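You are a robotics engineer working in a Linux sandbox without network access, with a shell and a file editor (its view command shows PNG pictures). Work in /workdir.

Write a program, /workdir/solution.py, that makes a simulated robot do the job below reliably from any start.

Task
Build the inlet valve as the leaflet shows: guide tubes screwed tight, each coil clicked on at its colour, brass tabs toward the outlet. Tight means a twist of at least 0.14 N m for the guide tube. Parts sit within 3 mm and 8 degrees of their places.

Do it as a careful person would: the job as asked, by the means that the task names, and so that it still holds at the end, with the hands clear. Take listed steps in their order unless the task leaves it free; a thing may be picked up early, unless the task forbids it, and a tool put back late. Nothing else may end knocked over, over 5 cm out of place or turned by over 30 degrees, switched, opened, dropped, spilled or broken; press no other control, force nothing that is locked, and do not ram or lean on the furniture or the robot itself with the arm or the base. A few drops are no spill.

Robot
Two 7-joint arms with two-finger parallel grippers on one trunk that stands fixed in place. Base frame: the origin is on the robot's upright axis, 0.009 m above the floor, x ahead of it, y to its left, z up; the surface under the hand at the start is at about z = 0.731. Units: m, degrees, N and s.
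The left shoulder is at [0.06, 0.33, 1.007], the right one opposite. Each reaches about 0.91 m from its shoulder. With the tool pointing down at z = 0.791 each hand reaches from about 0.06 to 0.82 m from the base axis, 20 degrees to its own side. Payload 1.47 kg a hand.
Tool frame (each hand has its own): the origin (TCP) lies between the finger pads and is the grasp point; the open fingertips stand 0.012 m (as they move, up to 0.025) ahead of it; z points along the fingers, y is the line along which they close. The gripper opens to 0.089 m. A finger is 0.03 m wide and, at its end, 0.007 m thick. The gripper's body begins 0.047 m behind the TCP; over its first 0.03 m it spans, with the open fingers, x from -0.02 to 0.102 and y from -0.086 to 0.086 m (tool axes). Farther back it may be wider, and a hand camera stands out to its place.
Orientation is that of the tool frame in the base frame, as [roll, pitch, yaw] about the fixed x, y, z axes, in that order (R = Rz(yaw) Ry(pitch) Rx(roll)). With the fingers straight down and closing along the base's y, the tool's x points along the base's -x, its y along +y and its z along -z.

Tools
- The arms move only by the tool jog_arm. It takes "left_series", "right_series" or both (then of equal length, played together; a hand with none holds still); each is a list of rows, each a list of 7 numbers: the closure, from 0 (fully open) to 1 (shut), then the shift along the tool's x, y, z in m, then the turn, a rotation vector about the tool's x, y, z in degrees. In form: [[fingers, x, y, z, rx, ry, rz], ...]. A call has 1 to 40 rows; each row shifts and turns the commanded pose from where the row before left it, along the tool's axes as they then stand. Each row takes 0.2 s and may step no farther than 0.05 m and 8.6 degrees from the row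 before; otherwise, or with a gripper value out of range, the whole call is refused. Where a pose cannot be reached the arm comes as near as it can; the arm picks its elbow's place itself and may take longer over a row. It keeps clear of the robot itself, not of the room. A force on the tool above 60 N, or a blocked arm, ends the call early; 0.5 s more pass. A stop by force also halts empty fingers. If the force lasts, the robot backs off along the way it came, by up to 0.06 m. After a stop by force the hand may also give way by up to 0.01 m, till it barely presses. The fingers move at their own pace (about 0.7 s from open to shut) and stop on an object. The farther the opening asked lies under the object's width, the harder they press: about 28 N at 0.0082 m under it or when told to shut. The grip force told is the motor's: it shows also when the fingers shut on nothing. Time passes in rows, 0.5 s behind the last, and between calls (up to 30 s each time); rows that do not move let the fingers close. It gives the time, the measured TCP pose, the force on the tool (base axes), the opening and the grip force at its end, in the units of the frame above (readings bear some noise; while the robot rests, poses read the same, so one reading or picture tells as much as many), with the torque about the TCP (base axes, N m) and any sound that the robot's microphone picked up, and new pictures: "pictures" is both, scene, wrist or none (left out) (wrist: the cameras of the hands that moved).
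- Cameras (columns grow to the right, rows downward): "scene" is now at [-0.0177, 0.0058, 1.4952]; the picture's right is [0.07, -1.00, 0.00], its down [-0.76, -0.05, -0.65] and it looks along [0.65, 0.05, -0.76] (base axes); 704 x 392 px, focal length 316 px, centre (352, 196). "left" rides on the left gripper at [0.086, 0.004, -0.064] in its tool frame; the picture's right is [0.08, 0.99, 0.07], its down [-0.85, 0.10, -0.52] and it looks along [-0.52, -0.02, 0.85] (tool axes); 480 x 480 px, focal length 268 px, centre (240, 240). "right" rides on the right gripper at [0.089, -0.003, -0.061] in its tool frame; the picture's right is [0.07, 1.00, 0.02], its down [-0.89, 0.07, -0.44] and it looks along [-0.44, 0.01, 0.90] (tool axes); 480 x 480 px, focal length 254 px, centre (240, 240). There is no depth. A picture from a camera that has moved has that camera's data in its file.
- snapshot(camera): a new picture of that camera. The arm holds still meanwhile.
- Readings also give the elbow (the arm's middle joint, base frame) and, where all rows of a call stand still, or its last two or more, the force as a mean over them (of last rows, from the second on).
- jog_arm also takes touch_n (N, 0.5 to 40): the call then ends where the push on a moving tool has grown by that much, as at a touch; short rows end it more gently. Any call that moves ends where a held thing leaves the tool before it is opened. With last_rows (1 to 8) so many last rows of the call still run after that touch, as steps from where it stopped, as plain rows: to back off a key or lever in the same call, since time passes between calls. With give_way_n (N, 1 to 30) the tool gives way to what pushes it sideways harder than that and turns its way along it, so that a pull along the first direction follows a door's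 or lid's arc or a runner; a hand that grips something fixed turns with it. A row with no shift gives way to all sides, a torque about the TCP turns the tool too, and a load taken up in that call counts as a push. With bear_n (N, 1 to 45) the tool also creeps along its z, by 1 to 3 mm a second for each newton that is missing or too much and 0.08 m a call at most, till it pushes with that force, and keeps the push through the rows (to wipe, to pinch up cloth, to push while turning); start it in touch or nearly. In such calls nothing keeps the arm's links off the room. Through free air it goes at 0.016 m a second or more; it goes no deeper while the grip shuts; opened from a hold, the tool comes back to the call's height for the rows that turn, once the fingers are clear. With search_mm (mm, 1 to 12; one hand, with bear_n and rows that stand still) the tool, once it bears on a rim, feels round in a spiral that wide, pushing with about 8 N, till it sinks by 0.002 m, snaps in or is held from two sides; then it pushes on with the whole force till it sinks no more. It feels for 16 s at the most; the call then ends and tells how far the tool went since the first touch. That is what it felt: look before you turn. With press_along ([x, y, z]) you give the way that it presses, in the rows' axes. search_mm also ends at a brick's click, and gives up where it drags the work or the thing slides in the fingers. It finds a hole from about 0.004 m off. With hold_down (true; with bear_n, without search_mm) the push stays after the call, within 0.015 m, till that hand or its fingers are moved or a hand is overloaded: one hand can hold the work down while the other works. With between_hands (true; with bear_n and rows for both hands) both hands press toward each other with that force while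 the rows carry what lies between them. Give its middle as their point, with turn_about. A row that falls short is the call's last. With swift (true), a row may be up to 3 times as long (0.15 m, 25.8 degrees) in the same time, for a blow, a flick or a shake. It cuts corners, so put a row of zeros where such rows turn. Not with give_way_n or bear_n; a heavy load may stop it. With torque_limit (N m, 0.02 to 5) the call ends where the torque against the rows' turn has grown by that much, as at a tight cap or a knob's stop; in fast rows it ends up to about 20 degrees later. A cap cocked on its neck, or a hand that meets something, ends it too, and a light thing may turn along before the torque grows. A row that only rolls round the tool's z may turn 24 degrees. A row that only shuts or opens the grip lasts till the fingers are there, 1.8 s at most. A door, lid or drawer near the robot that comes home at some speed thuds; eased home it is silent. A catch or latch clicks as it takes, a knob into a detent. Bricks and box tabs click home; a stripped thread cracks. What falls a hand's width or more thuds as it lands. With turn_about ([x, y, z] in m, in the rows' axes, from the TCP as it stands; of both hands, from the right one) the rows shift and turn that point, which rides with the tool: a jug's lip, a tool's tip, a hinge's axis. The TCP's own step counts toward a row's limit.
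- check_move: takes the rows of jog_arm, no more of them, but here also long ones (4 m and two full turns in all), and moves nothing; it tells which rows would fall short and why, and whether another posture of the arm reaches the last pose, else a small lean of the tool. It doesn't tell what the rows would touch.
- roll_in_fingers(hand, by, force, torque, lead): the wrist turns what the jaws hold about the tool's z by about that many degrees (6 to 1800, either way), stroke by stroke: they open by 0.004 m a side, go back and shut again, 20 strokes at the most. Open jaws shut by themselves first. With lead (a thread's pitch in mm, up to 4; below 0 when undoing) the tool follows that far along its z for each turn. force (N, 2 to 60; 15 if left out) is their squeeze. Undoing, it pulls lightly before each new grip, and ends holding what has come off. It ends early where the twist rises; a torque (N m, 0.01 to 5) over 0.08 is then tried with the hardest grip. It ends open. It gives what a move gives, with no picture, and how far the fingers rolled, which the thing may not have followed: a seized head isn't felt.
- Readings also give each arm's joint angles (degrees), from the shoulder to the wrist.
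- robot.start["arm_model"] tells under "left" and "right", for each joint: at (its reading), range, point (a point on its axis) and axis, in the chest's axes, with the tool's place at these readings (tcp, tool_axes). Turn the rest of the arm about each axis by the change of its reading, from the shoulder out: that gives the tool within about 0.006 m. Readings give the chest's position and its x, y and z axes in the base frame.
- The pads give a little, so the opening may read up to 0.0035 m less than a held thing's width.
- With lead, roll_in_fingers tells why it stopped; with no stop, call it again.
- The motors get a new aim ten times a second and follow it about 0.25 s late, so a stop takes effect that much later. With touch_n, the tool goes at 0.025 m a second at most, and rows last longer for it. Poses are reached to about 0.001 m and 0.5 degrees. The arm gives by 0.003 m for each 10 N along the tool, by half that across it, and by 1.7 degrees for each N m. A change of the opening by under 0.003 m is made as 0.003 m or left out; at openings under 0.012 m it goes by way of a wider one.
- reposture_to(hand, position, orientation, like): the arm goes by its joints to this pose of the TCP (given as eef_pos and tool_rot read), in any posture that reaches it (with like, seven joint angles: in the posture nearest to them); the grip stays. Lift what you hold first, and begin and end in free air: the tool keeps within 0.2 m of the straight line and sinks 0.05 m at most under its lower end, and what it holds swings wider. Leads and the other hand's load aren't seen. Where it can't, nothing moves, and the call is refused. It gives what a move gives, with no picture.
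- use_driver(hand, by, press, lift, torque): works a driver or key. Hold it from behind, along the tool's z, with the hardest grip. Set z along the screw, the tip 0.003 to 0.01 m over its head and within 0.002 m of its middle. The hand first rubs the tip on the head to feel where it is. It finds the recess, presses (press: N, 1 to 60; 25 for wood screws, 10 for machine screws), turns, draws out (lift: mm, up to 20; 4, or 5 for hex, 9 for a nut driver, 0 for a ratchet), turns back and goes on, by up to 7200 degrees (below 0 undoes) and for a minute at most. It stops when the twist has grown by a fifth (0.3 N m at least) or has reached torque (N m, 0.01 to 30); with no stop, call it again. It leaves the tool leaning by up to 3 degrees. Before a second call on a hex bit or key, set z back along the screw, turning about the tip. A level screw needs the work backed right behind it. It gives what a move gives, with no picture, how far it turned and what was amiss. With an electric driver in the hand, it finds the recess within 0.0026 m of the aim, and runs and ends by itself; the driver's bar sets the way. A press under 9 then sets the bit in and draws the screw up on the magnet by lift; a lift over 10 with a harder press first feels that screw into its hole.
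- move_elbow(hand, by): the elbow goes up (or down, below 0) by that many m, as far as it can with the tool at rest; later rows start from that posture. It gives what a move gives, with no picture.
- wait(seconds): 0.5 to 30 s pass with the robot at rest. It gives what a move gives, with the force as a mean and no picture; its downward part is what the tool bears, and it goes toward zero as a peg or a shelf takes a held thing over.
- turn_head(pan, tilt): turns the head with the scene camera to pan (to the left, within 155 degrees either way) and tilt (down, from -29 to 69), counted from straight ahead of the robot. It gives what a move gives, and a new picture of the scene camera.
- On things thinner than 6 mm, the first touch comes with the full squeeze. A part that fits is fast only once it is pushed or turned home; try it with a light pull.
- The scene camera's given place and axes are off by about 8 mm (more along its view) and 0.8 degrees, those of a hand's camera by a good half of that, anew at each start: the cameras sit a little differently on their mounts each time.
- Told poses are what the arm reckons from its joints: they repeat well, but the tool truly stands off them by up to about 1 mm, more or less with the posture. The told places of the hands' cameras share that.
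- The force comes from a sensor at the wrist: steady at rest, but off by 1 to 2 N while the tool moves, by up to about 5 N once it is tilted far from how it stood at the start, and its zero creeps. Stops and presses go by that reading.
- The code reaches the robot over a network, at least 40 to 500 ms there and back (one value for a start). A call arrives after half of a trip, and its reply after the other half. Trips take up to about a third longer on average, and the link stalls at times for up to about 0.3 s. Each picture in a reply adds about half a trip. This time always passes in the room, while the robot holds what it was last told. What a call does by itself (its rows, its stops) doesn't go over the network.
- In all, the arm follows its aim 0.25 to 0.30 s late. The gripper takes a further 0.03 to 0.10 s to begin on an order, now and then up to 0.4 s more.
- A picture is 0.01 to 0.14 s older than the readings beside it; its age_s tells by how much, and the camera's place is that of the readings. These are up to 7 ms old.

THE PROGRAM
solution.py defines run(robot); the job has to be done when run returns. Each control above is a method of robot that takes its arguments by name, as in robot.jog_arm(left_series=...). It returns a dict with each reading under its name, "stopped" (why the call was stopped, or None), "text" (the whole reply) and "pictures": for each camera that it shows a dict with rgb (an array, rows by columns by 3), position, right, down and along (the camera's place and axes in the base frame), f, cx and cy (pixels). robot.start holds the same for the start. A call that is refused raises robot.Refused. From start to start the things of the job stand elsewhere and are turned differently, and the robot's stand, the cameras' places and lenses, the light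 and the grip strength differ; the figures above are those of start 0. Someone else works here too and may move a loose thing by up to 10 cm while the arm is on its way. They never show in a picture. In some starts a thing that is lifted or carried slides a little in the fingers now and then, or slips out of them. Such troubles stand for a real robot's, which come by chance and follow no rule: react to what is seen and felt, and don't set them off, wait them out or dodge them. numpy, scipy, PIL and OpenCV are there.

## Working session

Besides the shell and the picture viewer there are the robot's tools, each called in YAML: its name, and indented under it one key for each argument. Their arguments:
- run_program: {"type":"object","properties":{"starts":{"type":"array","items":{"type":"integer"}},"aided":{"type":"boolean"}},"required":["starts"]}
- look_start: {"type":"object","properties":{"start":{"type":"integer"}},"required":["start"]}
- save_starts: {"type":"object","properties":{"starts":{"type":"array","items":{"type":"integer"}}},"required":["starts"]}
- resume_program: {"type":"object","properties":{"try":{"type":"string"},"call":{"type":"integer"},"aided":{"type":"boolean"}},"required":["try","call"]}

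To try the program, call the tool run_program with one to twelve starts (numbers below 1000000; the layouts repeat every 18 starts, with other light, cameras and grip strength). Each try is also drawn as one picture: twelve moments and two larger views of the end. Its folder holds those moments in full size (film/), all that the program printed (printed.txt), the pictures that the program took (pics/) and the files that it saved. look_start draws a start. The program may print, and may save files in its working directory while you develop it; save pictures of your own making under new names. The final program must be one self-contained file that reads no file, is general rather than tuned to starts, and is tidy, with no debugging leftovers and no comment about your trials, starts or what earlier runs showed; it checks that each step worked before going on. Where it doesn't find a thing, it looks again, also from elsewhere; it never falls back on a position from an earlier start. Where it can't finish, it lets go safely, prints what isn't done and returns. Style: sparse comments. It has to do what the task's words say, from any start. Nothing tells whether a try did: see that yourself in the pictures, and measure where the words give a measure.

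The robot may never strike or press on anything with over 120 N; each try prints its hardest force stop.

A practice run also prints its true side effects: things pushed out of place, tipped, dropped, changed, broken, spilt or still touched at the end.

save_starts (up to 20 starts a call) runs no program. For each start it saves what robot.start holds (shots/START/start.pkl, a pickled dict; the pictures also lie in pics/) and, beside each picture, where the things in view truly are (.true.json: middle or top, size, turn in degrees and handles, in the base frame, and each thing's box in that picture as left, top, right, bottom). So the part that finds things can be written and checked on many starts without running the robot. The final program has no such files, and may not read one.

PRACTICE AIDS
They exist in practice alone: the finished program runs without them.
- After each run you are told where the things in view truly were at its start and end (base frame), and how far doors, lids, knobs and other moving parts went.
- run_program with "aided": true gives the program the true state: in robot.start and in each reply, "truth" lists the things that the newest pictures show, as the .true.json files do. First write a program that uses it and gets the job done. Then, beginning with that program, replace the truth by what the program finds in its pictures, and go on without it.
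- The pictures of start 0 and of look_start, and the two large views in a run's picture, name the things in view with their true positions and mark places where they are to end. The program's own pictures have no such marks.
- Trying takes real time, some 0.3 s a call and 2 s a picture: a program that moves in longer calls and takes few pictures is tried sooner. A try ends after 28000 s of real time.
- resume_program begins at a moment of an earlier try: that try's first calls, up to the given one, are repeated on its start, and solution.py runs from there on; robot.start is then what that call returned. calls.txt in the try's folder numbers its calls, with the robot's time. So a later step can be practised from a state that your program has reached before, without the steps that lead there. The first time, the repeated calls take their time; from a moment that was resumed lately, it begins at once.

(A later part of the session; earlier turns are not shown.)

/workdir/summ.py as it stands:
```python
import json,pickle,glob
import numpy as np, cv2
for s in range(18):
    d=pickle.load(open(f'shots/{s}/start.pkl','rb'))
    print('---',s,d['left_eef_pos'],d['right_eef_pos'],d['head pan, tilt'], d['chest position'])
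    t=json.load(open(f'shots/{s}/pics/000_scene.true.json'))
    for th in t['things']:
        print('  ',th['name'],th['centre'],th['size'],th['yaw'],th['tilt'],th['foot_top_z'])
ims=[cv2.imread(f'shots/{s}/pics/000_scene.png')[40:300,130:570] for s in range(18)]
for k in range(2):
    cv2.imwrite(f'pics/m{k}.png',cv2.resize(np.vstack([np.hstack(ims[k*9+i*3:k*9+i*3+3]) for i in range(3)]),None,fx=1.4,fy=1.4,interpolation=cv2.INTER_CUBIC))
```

View /workdir/pics/m0.png

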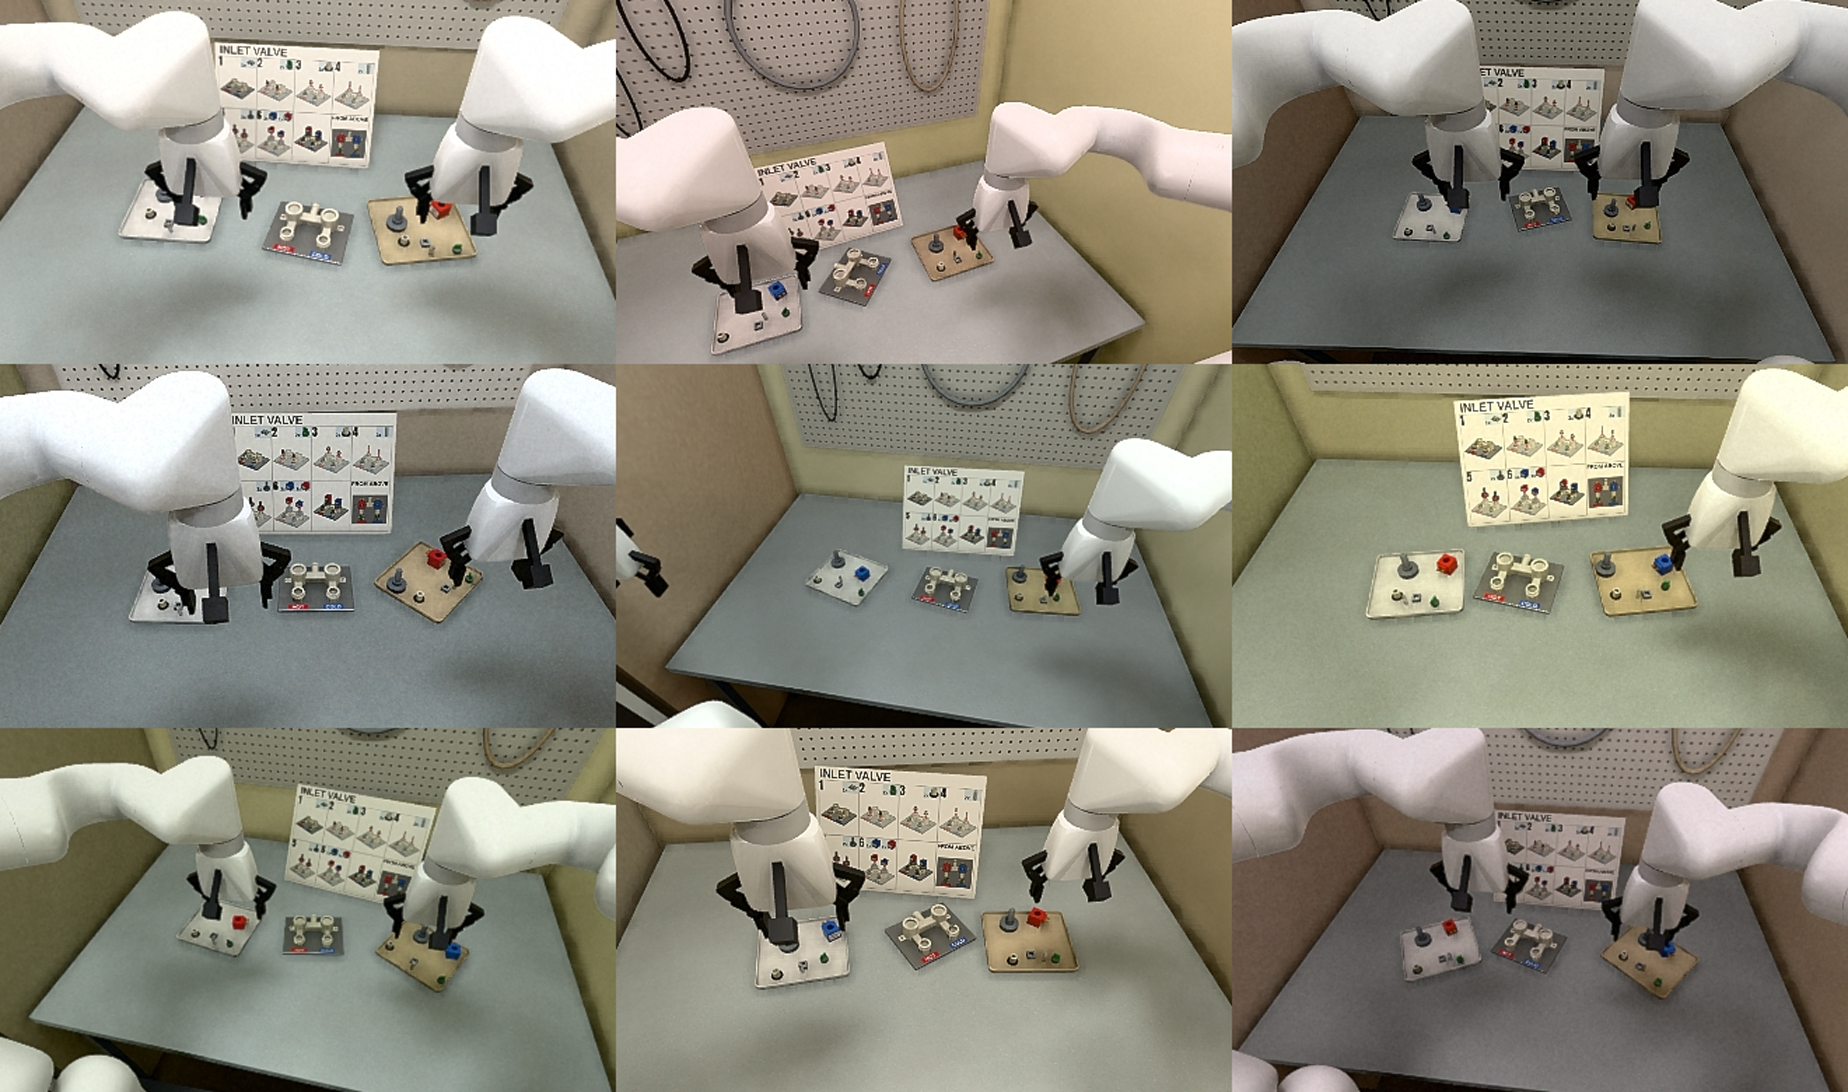

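```bash
cd /workdir; python3 summ.py | tail -n +120; python3 summ.py | sed 's/\[.*//' | sort | uniq -c
```

```text
   blue coil [0.63, -0.262, 0.758] [0.034, 0.05, 0.032] 111.0 0 [0.743, 0.774]
   beige parts tray [0.611, -0.212, 0.746] [0.211, 0.19, 0.015] -128.0 0 [0.738, 0.753]
   white parts tray [0.567, 0.39, 0.746] [0.211, 0.19, 0.015] -63.0 0 [0.738, 0.753]
--- 9 [0.4491, 0.2118, 1.0533] [0.2812, -0.5232, 1.0081] [-1.5, 47.9] [-0.0, 0.0001, 1.007]
   inlet valve body [0.653, 0.105, 0.765] [0.167, 0.138, 0.046] -82.0 0 [0.742, 0.788]
   diaphragm [0.607, 0.415, 0.756] [0.025, 0.025, 0.019] 158.0 0 [0.746, 0.765]
   plunger [0.61, 0.381, 0.76] [0.009, 0.009, 0.028] 169.0 0 [0.746, 0.774]
   filter screen [0.609, 0.323, 0.758] [0.019, 0.019, 0.024] 143.0 0 [0.746, 0.77]
   diaphragm [0.591, -0.178, 0.756] [0.025, 0.025, 0.019] -34.0 0 [0.746, 0.765]
   guide tube [0.701, 0.413, 0.774] [0.045, 0.045, 0.055] 100.0 0 [0.746, 0.801]
   red coil [0.697, 0.315, 0.761] [0.031, 0.046, 0.029] 170.0 0 [0.746, 0.776]
   guide tube [0.695, -0.222, 0.774] [0.045, 0.045, 0.055] -162.0 0 [0.746, 0.801]
   blue coil [0.636, -0.294, 0.761] [0.031, 0.046, 0.029] 77.0 0 [0.746, 0.776]
   white parts tray [0.649, 0.366, 0.749] [0.197, 0.177, 0.014] -94.0 0 [0.742, 0.756]
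--- 10 [0.3443, 0.6126, 1.1004] [0.4461, -0.1242, 1.0521] [0.1, 46.8] [0.0001, -0.0001, 1.0071]
   inlet valve body [0.649, 0.036, 0.77] [0.17, 0.14, 0.047] -105.0 0 [0.746, 0.793]
   diaphragm [0.66, 0.439, 0.76] [0.026, 0.026, 0.019] -126.0 0 [0.75, 0.769]
   plunger [0.639, 0.393, 0.764] [0.009, 0.009, 0.028] 176.0 0 [0.75, 0.778]
   filter screen [0.632, 0.32, 0.762] [0.019, 0.019, 0.024] -177.0 0 [0.75, 0.774]
   diaphragm [0.636, -0.176, 0.76] [0.026, 0.026, 0.019] -159.0 0 [0.75, 0.769]
   plunger [0.652, -0.215, 0.764] [0.009, 0.009, 0.028] -107.0 0 [0.75, 0.778]
   filter screen [0.641, -0.275, 0.762] [0.019, 0.019, 0.024] 73.0 0 [0.75, 0.774]
   guide tube [0.749, 0.417, 0.778] [0.046, 0.046, 0.056] -136.0 0 [0.75, 0.806]
   red coil [0.736, 0.354, 0.765] [0.032, 0.047, 0.03] -155.0 0 [0.75, 0.78]
   guide tube [0.739, -0.145, 0.778] [0.046, 0.046, 0.056] -47.0 0 [0.75, 0.806]
   blue coil [0.751, -0.219, 0.765] [0.032, 0.047, 0.03] -92.0 0 [0.75, 0.78]
   beige parts tray [0.696, -0.205, 0.753] [0.201, 0.18, 0.014] -77.0 0 [0.746, 0.76]
--- 11 [0.3103, 0.4837, 1.103] [0.4466, -0.2693, 1.016] [-10.4, 47.7] [-0.0, -0.0, 1.0071]
   inlet valve body [0.623, -0.053, 0.772] [0.163, 0.134, 0.045] -98.0 0 [0.749, 0.794]
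   diaphragm [0.652, 0.261, 0.762] [0.024, 0.024, 0.018] 44.0 0 [0.753, 0.771]
   plunger [0.622, 0.177, 0.766] [0.009, 0.009, 0.027] -103.0 0 [0.753, 0.78]
   filter screen [0.612, 0.139, 0.764] [0.018, 0.018, 0.023] -12.0 0 [0.753, 0.776]
   diaphragm [0.63, -0.279, 0.762] [0.024, 0.024, 0.018] 4.0 0 [0.753, 0.771]
   plunger [0.64, -0.346, 0.766] [0.009, 0.009, 0.027] 113.0 0 [0.753, 0.78]
   filter screen [0.602, -0.397, 0.764] [0.018, 0.018, 0.023] 16.0 0 [0.753, 0.776]
   guide tube [0.706, 0.222, 0.78] [0.044, 0.044, 0.054] 124.0 0 [0.753, 0.807]
   red coil [0.702, -0.409, 0.767] [0.031, 0.045, 0.029] 41.0 0 [0.753, 0.782]
   guide tube [0.7, -0.309, 0.78] [0.044, 0.044, 0.054] -33.0 0 [0.753, 0.807]
   blue coil [0.709, 0.101, 0.767] [0.031, 0.045, 0.029] -156.0 0 [0.753, 0.782]
   beige parts tray [0.66, -0.359, 0.756] [0.191, 0.172, 0.013] -99.0 0 [0.749, 0.762]
--- 12 [0.4385, 0.1486, 1.0159] [0.4151, -0.203, 1.0689] [5.1, 48.6] [0.0, -0.0001, 1.0071]
   inlet valve body [0.622, 0.035, 0.76] [0.167, 0.138, 0.046] -120.0 0 [0.737, 0.783]
   diaphragm [0.587, 0.368, 0.75] [0.025, 0.025, 0.019] 9.0 0 [0.741, 0.76]
   plunger [0.598, 0.276, 0.755] [0.009, 0.009, 0.028] 112.0 0 [0.741, 0.768]
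   filter screen [0.582, 0.229, 0.753] [0.019, 0.019, 0.024] -169.0 0 [0.741, 0.764]
   diaphragm [0.58, -0.17, 0.75] [0.025, 0.025, 0.019] -7.0 0 [0.741, 0.76]
   plunger [0.565, -0.264, 0.755] [0.009, 0.009, 0.028] 107.0 0 [0.741, 0.768]
   filter screen [0.537, -0.292, 0.753] [0.019, 0.019, 0.024] -141.0 0 [0.741, 0.764]
   guide tube [0.678, 0.354, 0.768] [0.045, 0.045, 0.055] 17.0 0 [0.741, 0.796]
   red coil [0.661, 0.222, 0.756] [0.031, 0.046, 0.029] 10.0 0 [0.741, 0.77]
   guide tube [0.663, -0.233, 0.768] [0.045, 0.045, 0.055] -28.0 0 [0.741, 0.796]
   blue coil [0.631, -0.305, 0.756] [0.031, 0.046, 0.029] -114.0 0 [0.741, 0.77]
   white parts tray [0.639, 0.292, 0.744] [0.197, 0.177, 0.014] -100.0 0 [0.737, 0.751]
   beige parts tray [0.618, -0.248, 0.744] [0.197, 0.177, 0.014] -101.0 0 [0.737, 0.751]
--- 13 [0.4363, 0.1553, 1.0659] [0.3991, -0.2345, 1.0657] [-1.4, 47.5] [-0.0, -0.0, 1.0069]
   inlet valve body [0.69, -0.008, 0.755] [0.16, 0.132, 0.044] -102.0 0 [0.733, 0.777]
   diaphragm [0.613, 0.307, 0.745] [0.024, 0.024, 0.018] -16.0 0 [0.736, 0.754]
   plunger [0.603, 0.26, 0.75] [0.008, 0.008, 0.026] 46.0 0 [0.736, 0.763]
   filter screen [0.57, 0.17, 0.748] [0.018, 0.018, 0.023] -15.0 0 [0.736, 0.759]
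   diaphragm [0.646, -0.284, 0.745] [0.024, 0.024, 0.018] -169.0 0 [0.736, 0.754]
   plunger [0.675, -0.279, 0.75] [0.008, 0.008, 0.026] -49.0 0 [0.736, 0.763]
   filter screen [0.712, -0.36, 0.748] [0.018, 0.018, 0.023] -50.0 0 [0.736, 0.759]
   guide tube [0.705, 0.277, 0.763] [0.043, 0.043, 0.053] -174.0 0 [0.736, 0.789]
   red coil [0.672, 0.203, 0.75] [0.03, 0.044, 0.028] -165.0 0 [0.736, 0.765]
   guide tube [0.715, -0.235, 0.763] [0.043, 0.043, 0.053] -156.0 0 [0.736, 0.789]
   blue coil [0.782, -0.276, 0.75] [0.03, 0.044, 0.028] 37.0 0 [0.736, 0.765]
   white parts tray [0.648, 0.229, 0.739] [0.188, 0.169, 0.013] -100.0 0 [0.733, 0.746]
--- 14 [0.3751, 0.5767, 1.087] [0.523, -0.2234, 0.9892] [-1.3, 48.7] [-0.0002, -0.0001, 1.0069]
   inlet valve body [0.616, 0.019, 0.768] [0.163, 0.134, 0.045] -115.0 0 [0.746, 0.791]
   diaphragm [0.673, 0.291, 0.759] [0.025, 0.025, 0.018] 88.0 0 [0.749, 0.768]
   plunger [0.678, 0.22, 0.763] [0.009, 0.009, 0.027] 111.0 0 [0.749, 0.776]
   filter screen [0.673, 0.195, 0.761] [0.018, 0.018, 0.023] -67.0 0 [0.749, 0.772]
   diaphragm [0.642, -0.193, 0.759] [0.025, 0.025, 0.018] 64.0 0 [0.749, 0.768]
   plunger [0.621, -0.288, 0.763] [0.009, 0.009, 0.027] 43.0 0 [0.749, 0.776]
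   filter screen [0.606, -0.316, 0.761] [0.018, 0.018, 0.023] -116.0 0 [0.749, 0.772]
   guide tube [0.75, 0.273, 0.776] [0.044, 0.044, 0.054] -15.0 0 [0.749, 0.803]
   red coil [0.711, -0.325, 0.764] [0.031, 0.045, 0.029] 17.0 0 [0.749, 0.778]
   guide tube [0.718, -0.207, 0.776] [0.044, 0.044, 0.054] -83.0 0 [0.749, 0.803]
   blue coil [0.749, 0.186, 0.764] [0.031, 0.045, 0.029] -149.0 0 [0.749, 0.778]
   beige parts tray [0.673, -0.264, 0.752] [0.192, 0.173, 0.013] -89.0 0 [0.746, 0.759]
--- 15 [0.3175, 0.6367, 1.041] [0.4404, -0.1416, 1.0164] [7.6, 47.2] [-0.0001, 0.0, 1.007]
   inlet valve body [0.661, 0.141, 0.77] [0.179, 0.147, 0.049] -49.0 0 [0.745, 0.795]
   diaphragm [0.598, 0.456, 0.759] [0.027, 0.027, 0.02] -13.0 0 [0.749, 0.769]
   filter screen [0.632, 0.349, 0.762] [0.02, 0.02, 0.025] 169.0 0 [0.749, 0.775]
   diaphragm [0.589, -0.133, 0.759] [0.027, 0.027, 0.02] 31.0 0 [0.749, 0.769]
   plunger [0.654, -0.18, 0.764] [0.009, 0.009, 0.029] 58.0 0 [0.749, 0.779]
   filter screen [0.683, -0.225, 0.762] [0.02, 0.02, 0.025] -78.0 0 [0.749, 0.775]
   guide tube [0.683, 0.511, 0.779] [0.048, 0.048, 0.059] -178.0 0 [0.749, 0.808]
   red coil [0.736, -0.183, 0.765] [0.034, 0.049, 0.032] 164.0 0 [0.749, 0.781]
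   guide tube [0.695, -0.073, 0.779] [0.048, 0.048, 0.059] 173.0 0 [0.749, 0.808]
   blue coil [0.724, 0.4, 0.765] [0.034, 0.049, 0.032] 102.0 0 [0.749, 0.781]
   beige parts tray [0.678, -0.169, 0.753] [0.21, 0.189, 0.015] -60.0 0 [0.745, 0.76]
--- 16 [0.5255, 0.3782, 1.0275] [0.5079, -0.0735, 1.0459] [9.2, 45.9] [0.0, 0.0, 1.0071]
   inlet valve body [0.67, 0.185, 0.771] [0.172, 0.142, 0.048] -52.0 0 [0.747, 0.795]
   diaphragm [0.592, 0.438, 0.761] [0.026, 0.026, 0.019] 75.0 0 [0.751, 0.77]
   plunger [0.595, 0.394, 0.765] [0.009, 0.009, 0.028] 56.0 0 [0.751, 0.779]
   filter screen [0.611, 0.354, 0.763] [0.019, 0.019, 0.024] -116.0 0 [0.751, 0.775]
   diaphragm [0.666, 0.014, 0.761] [0.026, 0.026, 0.019] -155.0 0 [0.751, 0.77]
   plunger [0.691, -0.052, 0.765] [0.009, 0.009, 0.028] 71.0 0 [0.751, 0.779]
   filter screen [0.666, -0.132, 0.763] [0.019, 0.019, 0.024] 69.0 0 [0.751, 0.775]
   guide tube [0.645, 0.48, 0.779] [0.046, 0.046, 0.057] -3.0 0 [0.751, 0.808]
   red coil [0.76, -0.097, 0.766] [0.032, 0.048, 0.03] 99.0 0 [0.751, 0.781]
   guide tube [0.756, -0.036, 0.779] [0.046, 0.046, 0.057] -48.0 0 [0.751, 0.808]
   blue coil [0.69, 0.42, 0.766] [0.032, 0.048, 0.03] 143.0 0 [0.751, 0.781]
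   white parts tray [0.648, 0.43, 0.754] [0.202, 0.182, 0.014] -58.0 0 [0.747, 0.761]
   beige parts tray [0.722, -0.069, 0.754] [0.202, 0.182, 0.014] -89.0 0 [0.747, 0.761]
--- 17 [0.3766, 0.1083, 1.0681] [0.461, -0.2702, 0.9834] [1.8, 51.3] [0.0001, 0.0001, 1.0071]
   inlet valve body [0.57, 0.037, 0.761] [0.178, 0.147, 0.049] -38.0 0 [0.737, 0.786]
   diaphragm [0.554, 0.363, 0.751] [0.027, 0.027, 0.02] -43.0 0 [0.741, 0.761]
   plunger [0.575, 0.273, 0.756] [0.009, 0.009, 0.029] -96.0 0 [0.741, 0.77]
   filter screen [0.575, 0.243, 0.754] [0.02, 0.02, 0.025] 163.0 0 [0.741, 0.766]
   diaphragm [0.593, -0.215, 0.751] [0.027, 0.027, 0.02] 66.0 0 [0.741, 0.761]
   plunger [0.548, -0.263, 0.756] [0.009, 0.009, 0.029] -147.0 0 [0.741, 0.77]
   filter screen [0.533, -0.309, 0.754] [0.02, 0.02, 0.025] -136.0 0 [0.741, 0.766]
   guide tube [0.635, 0.333, 0.77] [0.048, 0.048, 0.059] 108.0 0 [0.741, 0.8]
   red coil [0.64, 0.24, 0.757] [0.034, 0.049, 0.032] 173.0 0 [0.741, 0.772]
   guide tube [0.644, -0.229, 0.77] [0.048, 0.048, 0.059] -78.0 0 [0.741, 0.8]
   blue coil [0.614, -0.338, 0.757] [0.034, 0.049, 0.032] -5.0 0 [0.741, 0.772]
   beige parts tray [0.606, -0.264, 0.744] [0.21, 0.189, 0.015] -116.0 0 [0.737, 0.751]
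   white parts tray [0.607, 0.292, 0.744] [0.21, 0.189, 0.015] -84.0 0 [0.737, 0.751]
     16    beige parts tray 
     18    blue coil 
     36    diaphragm 
     35    filter screen 
     36    guide tube 
     18    inlet valve body 
     33    plunger 
     18    red coil 
     11    white parts tray 
      1 --- 0 
      1 --- 1 
      1 --- 10 
      1 --- 11 
      1 --- 12 
      1 --- 13 
      1 --- 14 
      1 --- 15 
      1 --- 16 
      1 --- 17 
      1 --- 2 
      1 --- 3 
      1 --- 4 
      1 --- 5 
      1 --- 6 
      1 --- 7 
      1 --- 8 
      1 --- 9 
```

View /workdir/pics/m1.png

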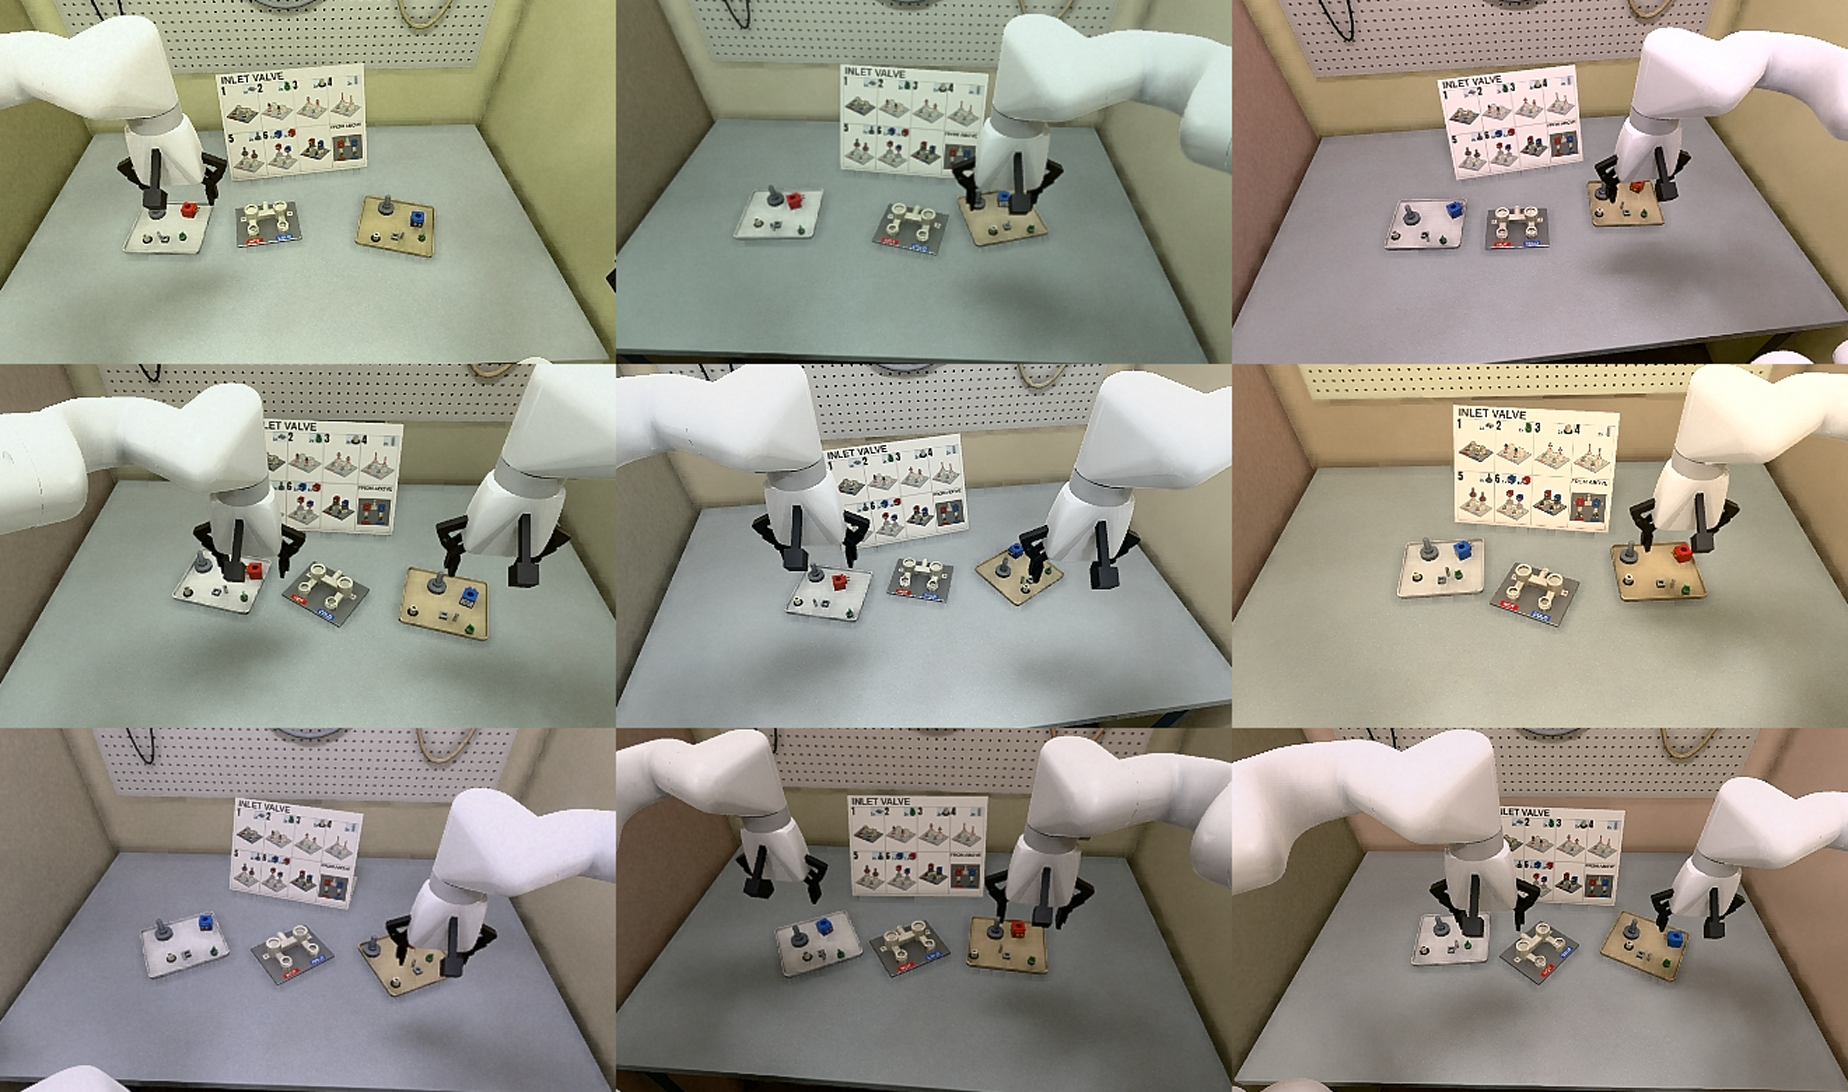

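look_start:
  start: 5

```text
t: 0.0
left_eef_pos: [0.3696, 0.584, 1.022]
left_tool_rot: [-180.0, 0.0, -180.0]
left_contact_force: [0.0, 0.0, 0.0]
left_torque: [0.0, 0.0, 0.0]
left_grip_width: 0.0888
left_grasp_force: 0.0
left_joint angles: [-42.7, -15.0, 2.9, 123.4, 0.8, 71.6, 139.9]
left_elbow: [0.043, 0.3109, 1.304]
right_eef_pos: [0.4525, -0.2799, 0.9949]
right_tool_rot: [-180.0, 0.0, 179.9]
right_contact_force: [0.0, 0.0, 0.0]
right_torque: [0.0, 0.0, 0.0]
right_grip_width: 0.0888
right_grasp_force: 0.0
right_joint angles: [86.7, -43.0, -62.3, 125.4, -37.7, 80.4, -140.2]
right_elbow: [0.0961, -0.514, 1.2379]
chest position: [-0.0, 0.0002, 1.0069]
chest axes: [[1.0, -0.0003, 0.0], [0.0003, 1.0, 0.0], [0.0, 0.0, 1.0]]
head pan, tilt: [-2.3, 49.3]
pictures: runs/002_start5/pics/000_scene.png, runs/002_start5/pics/000_right.png, runs/002_start5/pics/000_left.png
```

```bash
cd /workdir; cat > util.py <<'E'
import json, numpy as np, cv2, glob, os, pickle
def load(path):
    j=json.load(open(path.replace('.png','.json')))
    p={k:(np.array(v) if isinstance(v,list) else v) for k,v in j.items()}
    p['rgb']=cv2.imread(path)[:,:,::-1].copy()
    return p
def ray(p,u,v):
    return p['along']+p['right']*(u-p['cx'])/p['f']+p['down']*(v-p['cy'])/p['f']
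def onz(p,u,v,z):
    d=ray(p,u,v); return p['position']+d*(z-p['position'][2])/d[2]
def proj(p,X):
    d=np.asarray(X)-p['position']; w=d@p['along']
    return np.stack([p['cx']+p['f']*(d@p['right'])/w,p['cy']+p['f']*(d@p['down'])/w],-1)
def montage(ims,cols,out,scale=1):
    h=max(i.shape[0] for i in ims); w=max(i.shape[1] for i in ims)
    rows=(len(ims)+cols-1)//cols
    M=np.zeros((rows*h,cols*w,3),np.uint8)
    for k,i in enumerate(ims):
        if i.ndim==2: i=np.dstack([i]*3)
        M[k//cols*h:k//cols*h+i.shape[0],k%cols*w:k%cols*w+i.shape[1]]=i
    if scale!=1: M=cv2.resize(M,None,fx=scale,fy=scale,interpolation=cv2.INTER_CUBIC if scale>1 else cv2.INTER_AREA)
    cv2.imwrite(out,M[:,:,::-1])
E
python3 -c "
from util import *
p=load('shots/5/pics/000_scene.png')
for u,v in [(1467-1232,526-364),(1627-1232,514-364)]:
    print(onz(p,u/1.4+130,v/1.4+40,0.734))
for u,v in [(1454-1232,401-364),(1629-1232,392-364)]:
    for z in (0.85,0.9,0.95,1.0): print(onz(p,u/1.4+130,v/1.4+40,z))
montage([p['rgb']],1,'pics/a.png',2.5)
"; ls runs runs/*
```

```text
[0.83610882 0.15848561 0.734     ]
[ 0.86667077 -0.26177752  0.734     ]
[1.2699569  0.21406804 0.85      ]
[1.17016176 0.19722042 0.9       ]
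[1.07036662 0.1803728  0.95      ]
[0.97057148 0.16352517 1.        ]
[ 1.30600424 -0.32395285  0.85      ]
[ 1.20341516 -0.2990999   0.9       ]
[ 1.10082609 -0.27424694  0.95      ]
[ 0.99823701 -0.24939398  1.        ]
runs:
002_start5

runs/002_start5:
pics
```

View /workdir/pics/a.png

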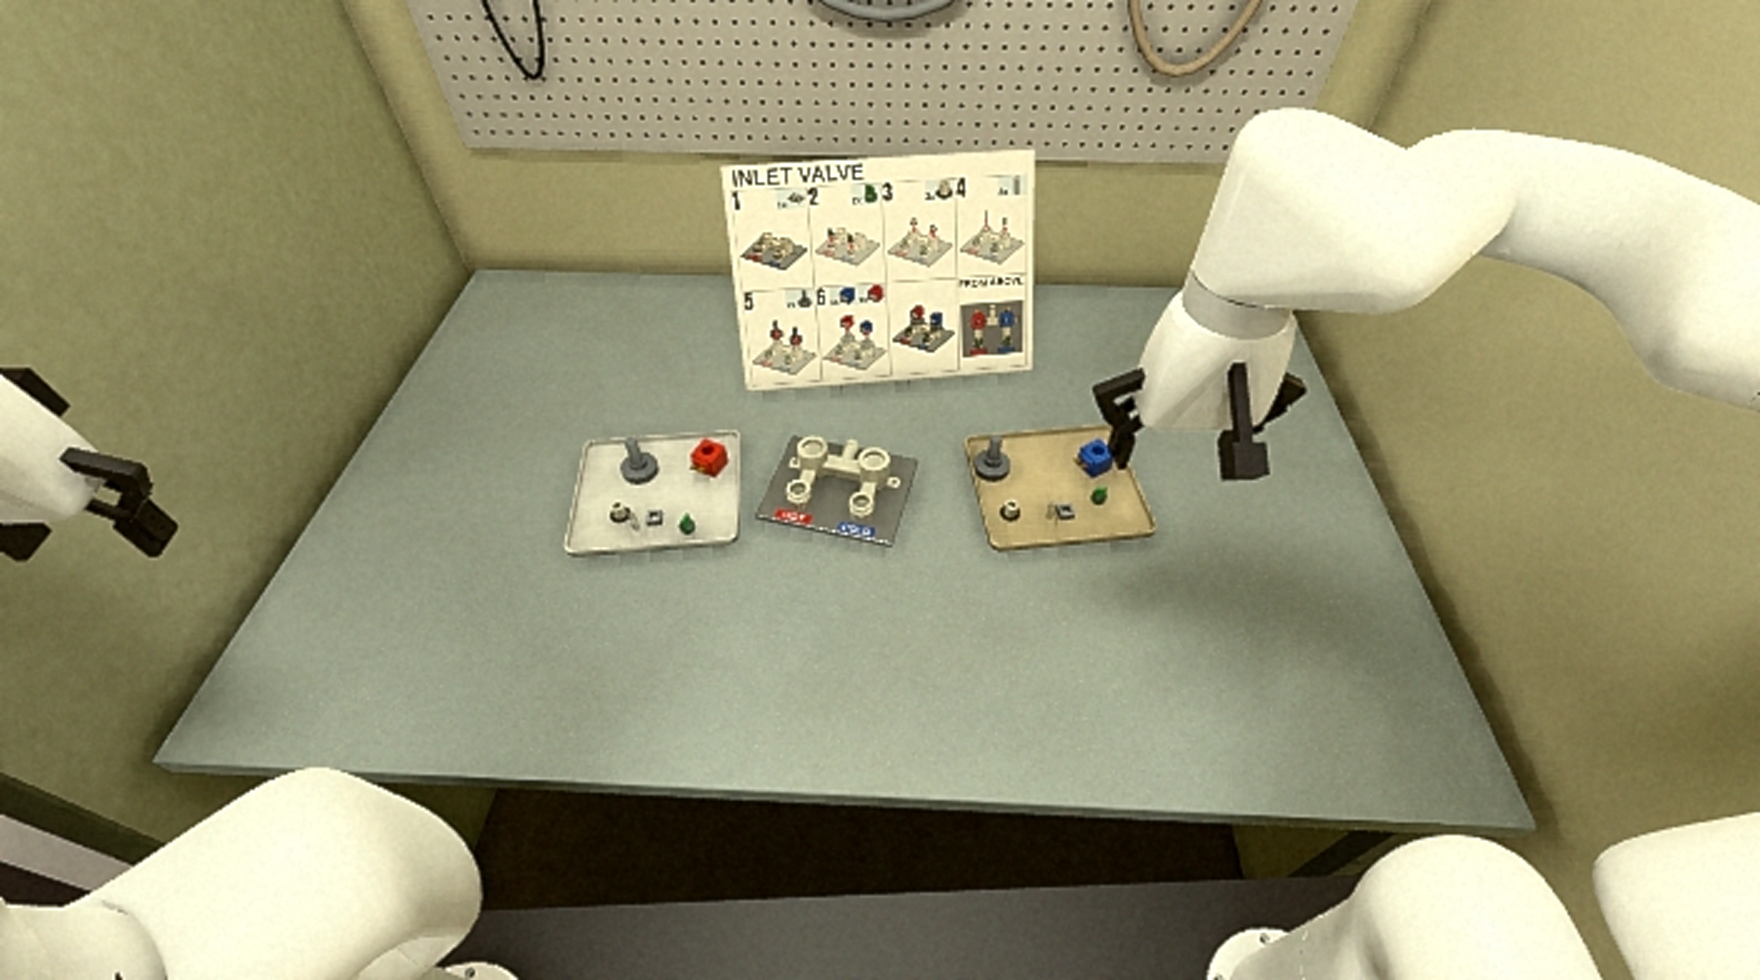

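```bash
cd /workdir; cat > lib0.py <<'E'
import numpy as np, cv2
from scipy.spatial.transform import Rotation as Rot
def R_of(rpy): return Rot.from_euler('xyz',rpy,degrees=True).as_matrix()
def down(yaw=0,pitch=0):
    return (Rot.from_euler('z',yaw,degrees=True)*Rot.from_euler('y',-pitch,degrees=True)).as_matrix()@np.diag([-1.,1,-1])
class Arm:
    def __init__(s,robot,name):
        s.robot=robot; s.name=name; s.last=robot.start; s.grip=0.0
    @property
    def p(s): return np.array(s.last[s.name+'_eef_pos'])
    @property
    def R(s): return R_of(s.last[s.name+'_tool_rot'])
    def rows(s,way,step=0.04,turn=8):
        p,R=s.p,s.R; out=[]
        for p1,R1 in way:
            p1=np.array(p1,float); R1=R if R1 is None else R1
            rv=Rot.from_matrix(R.T@R1).as_rotvec(degrees=True)
            n=int(max(1,np.ceil(np.linalg.norm(p1-p)/step),np.ceil(np.linalg.norm(rv)/turn)))
            for i in range(n):
                Ri=R@Rot.from_rotvec(rv*i/n,degrees=True).as_matrix()
                out.append([s.grip,*(Ri.T@(p1-p)/n).tolist(),*(rv/n).tolist()])
            p,R=p1,R1
        return out
    def jog(s,rows,**kw):
        for i in range(0,len(rows),40):
            k=dict(kw)
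            if i+40<len(rows): k.pop('pictures',None)
            s.last=s.robot.jog_arm(**{s.name+'_series':rows[i:i+40]},**k)
            if s.last['stopped']: print('STOPPED',s.last['stopped']); break
        return s.last
    def go(s,p,R=None,step=0.04,still=0,**kw):
        r=s.jog(s.rows([(p,R)],step)+[[s.grip,0,0,0,0,0,0]]*still,**kw)
        print(s.name,'go',np.round(p,4),'err',np.round((s.p-p)*1000,1),r[s.name+'_tool_rot'],r[s.name+'_joint angles'],'F',r[s.name+'_contact_force'],'w',r[s.name+'_grip_width'],'t',r['t'])
        return r
E
cat lib0.py > solution.py; cat >> solution.py <<'E'
def run(robot):
    a=Arm(robot,'right')
    bl=np.array([0.836,0.158,0.734]); br=np.array([0.867,-0.262,0.734]); tl=np.array([0.9706,0.1635,1.0])
    ex=br-bl; ey=tl-bl; n=np.cross(ex,ey); n/=np.linalg.norm(n); print(n)
    R=down(4,60)
    a.go([0.6,-0.2,1.0],R)
    first=True
    for v in (0.70,0.28):
        for u in (0.125,0.375,0.625,0.875):
            c=bl+u*ex+v*ey
            R=down(4,50 if v>0.5 else 35)
            cam=c+n*0.135+ey/np.linalg.norm(ey)*0.0
            if v<0.5: cam=c+n*0.15
            p=cam-R@np.array([0.089,0,-0.061])
            r=a.go(p,R,pictures='wrist')
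            if first: print(r['text']); print({k:v for k,v in r.items() if k not in('text','pictures')}); first=False
    a.go([0.6,0,0.95],down(0))
    for p,yaw in [([0.66,0.025,0.85],0),([0.62,0.025,0.82],0),([0.70,0.025,0.82],0),([0.636,0.025,0.83],60),([0.636,0.025,0.83],100),([0.63,-0.25,0.88],0),([0.63,-0.25,0.83],0),([0.58,-0.22,0.80],0),([0.59,-0.28,0.80],0),([0.65,-0.3,0.82],0),([0.65,-0.3,0.82],90),([0.65,-0.18,0.83],0)]:
        a.go(p,down(yaw),pictures='wrist')
    a.go([0.45,-0.25,0.9],down(0))
E
```

```text
(no output)
```

run_program:
  starts: [5]
  aided: true

```text
start 5: the program ran to its end; ended at 45 s after 23 calls; force stops 0; side effects: none; picture: runs/003_start5/film.png
truly, at the start (base frame, m): inlet valve body middle [0.636, 0.025, 0.758], turned -107.0 degrees; diaphragm middle [0.603, 0.295, 0.748], turned 166.0 degrees; plunger middle [0.581, 0.272, 0.752], turned -164.0 degrees; filter screen middle [0.578, 0.21, 0.75], turned -25.0 degrees; diaphragm middle [0.587, -0.186, 0.748], turned -33.0 degrees; plunger middle [0.58, -0.234, 0.752], turned -50.0 degrees; filter screen middle [0.604, -0.299, 0.75], turned 91.0 degrees; guide tube middle [0.677, 0.283, 0.767], turned 118.0 degrees; red coil middle [0.675, 0.195, 0.753], turned 62.0 degrees; guide tube middle [0.663, -0.173, 0.767], turned -121.0 degrees; blue coil middle [0.658, -0.299, 0.753], turned 29.0 degrees; beige parts tray middle [0.63, -0.25, 0.741], turned -86.0 degrees
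truly, at the end (base frame, m): inlet valve body middle [0.636, 0.025, 0.758], turned -107.0 degrees; diaphragm middle [0.603, 0.295, 0.748], turned 166.0 degrees; plunger middle [0.581, 0.272, 0.752], turned -164.0 degrees; filter screen middle [0.578, 0.21, 0.75], turned -25.0 degrees; diaphragm middle [0.587, -0.186, 0.748], turned -33.0 degrees; plunger middle [0.58, -0.234, 0.752], turned -50.0 degrees; filter screen middle [0.604, -0.299, 0.75], turned 91.0 degrees; guide tube middle [0.677, 0.283, 0.767], turned 118.0 degrees; red coil middle [0.675, 0.195, 0.753], turned 62.0 degrees; guide tube middle [0.663, -0.173, 0.767], turned -121.0 degrees; blue coil middle [0.658, -0.299, 0.753], turned 29.0 degrees; beige parts tray middle [0.63, -0.25, 0.741], turned -86.0 degrees
F [-0.4, 0.6, 1.0] w 0.0888 t 13.6
right go [ 0.8672 -0.1053  0.8773] err [ 0.6 -0.2 -0. ] [179.8, 35.2, -176.2] [20.6, 65.6, -8.9, 44.7, -1.1, 35.7, -163.8] F [-0.8, 0.0, 1.0] w 0.0888 t 15.3
right go [ 0.875  -0.2103  0.8773] err [ 0.   1.2 -1.4] [179.9, 34.7, -176.1] [8.2, 59.2, 1.1, 56.0, -6.8, 30.4, -170.7] F [-0.4, 0.3, 0.8] w 0.0888 t 17.6
right go [0.6  0.   0.95] err [-0.3 -1.6 -0.5] [-179.7, 0.2, -179.9] [24.0, 33.9, 10.8, 73.5, -6.6, 73.2, -145.1] F [-0.4, 0.2, 0.0] w 0.0888 t 21.0
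right go [0.66  0.025 0.85 ] err [0.3 0.9 2.4] [180.0, 0.1, -179.9] [25.9, 56.1, 10.0, 51.8, -8.7, 72.7, -146.1] F [-0.5, 0.4, 1.0] w 0.0888 t 22.4
right go [0.62  0.025 0.82 ] err [-1.5 -0.9 -2. ] [180.0, 0.0, -179.9] [26.9, 47.2, 8.2, 73.0, -6.9, 60.3, -144.1] F [0.1, -0.2, -0.1] w 0.0888 t 23.7
right go [0.7   0.025 0.82 ] err [-10.5  -1.4  -0.7] [179.5, 0.2, 179.8] [27.6, 69.9, 5.6, 31.8, -5.1, 78.0, -149.2] F [-0.3, -0.4, 0.8] w 0.0888 t 25.4
right go [0.636 0.025 0.83 ] err [ 7.8 -1.7 -1. ] [179.9, -0.3, -127.7] [-0.7, 86.2, 96.4, 57.3, -90.1, 97.7, -175.5] F [-0.1, -0.1, 0.1] w 0.0888 t 28.1
right go [0.636 0.025 0.83 ] err [ 7.2 -0.6 -1.4] [179.8, -0.2, -127.7] [-0.7, 86.2, 96.2, 57.4, -89.9, 97.5, -175.4] F [-0.2, -0.2, -0.2] w 0.0888 t 29.2
right go [ 0.63 -0.25  0.88] err [-0.6  0.3  0.2] [179.7, 0.3, -179.8] [-46.0, 85.6, 103.5, 93.1, -84.8, 102.7, -131.9] F [-0.4, -0.1, -0.2] w 0.0888 t 31.5
right go [ 0.63 -0.25  0.83] err [ 0.5 -0.3  0.9] [-179.7, -0.1, -179.8] [-46.6, 89.0, 99.4, 94.9, -88.3, 99.5, -131.7] F [-0.2, -0.1, 0.0] w 0.0888 t 32.8
right go [ 0.58 -0.22  0.8 ] err [ 0.3  0.3 -0.5] [-179.7, 0.0, 179.7] [-50.5, 91.9, 96.9, 107.2, -89.9, 97.5, -123.1] F [-0.2, -0.3, 0.0] w 0.0888 t 34.1
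right go [ 0.59 -0.28  0.8 ] err [-0.1  1.1 -0.5] [179.8, -0.1, 179.8] [-57.0, 92.5, 97.3, 107.0, -90.0, 97.6, -129.9] F [-0.3, -0.2, -0.2] w 0.0888 t 36.3
right go [ 0.65 -0.3   0.82] err [ 0.2 -0.9 -0.2] [179.8, -0.2, -179.8] [-49.6, 89.8, 98.5, 91.2, -89.4, 98.5, -138.5] F [-0.2, -0.1, -0.3] w 0.0888 t 38.4
right go [ 0.65 -0.3   0.82] err [ 0. -1.  0.] [-179.8, 0.0, -142.9] [-49.8, 89.1, 97.8, 91.7, -89.1, 97.8, -175.1] F [-0.2, 0.1, 0.2] w 0.0888 t 40.4
right go [ 0.65 -0.18  0.83] err [-0.4 -0.6  0.6] [-179.8, -0.1, 179.8] [-34.7, 88.0, 98.4, 85.7, -88.7, 98.8, -128.6] F [0.1, -0.4, 0.0] w 0.0888 t 42.3
right go [ 0.45 -0.25  0.9 ] err [-1.1  1.9 -1.6] [180.0, 0.2, -179.6] [-67.4, 90.1, 112.5, 131.2, -75.0, 106.7, -114.5] F [0.6, 1.2, -0.7] w 0.0888 t 44.7
```

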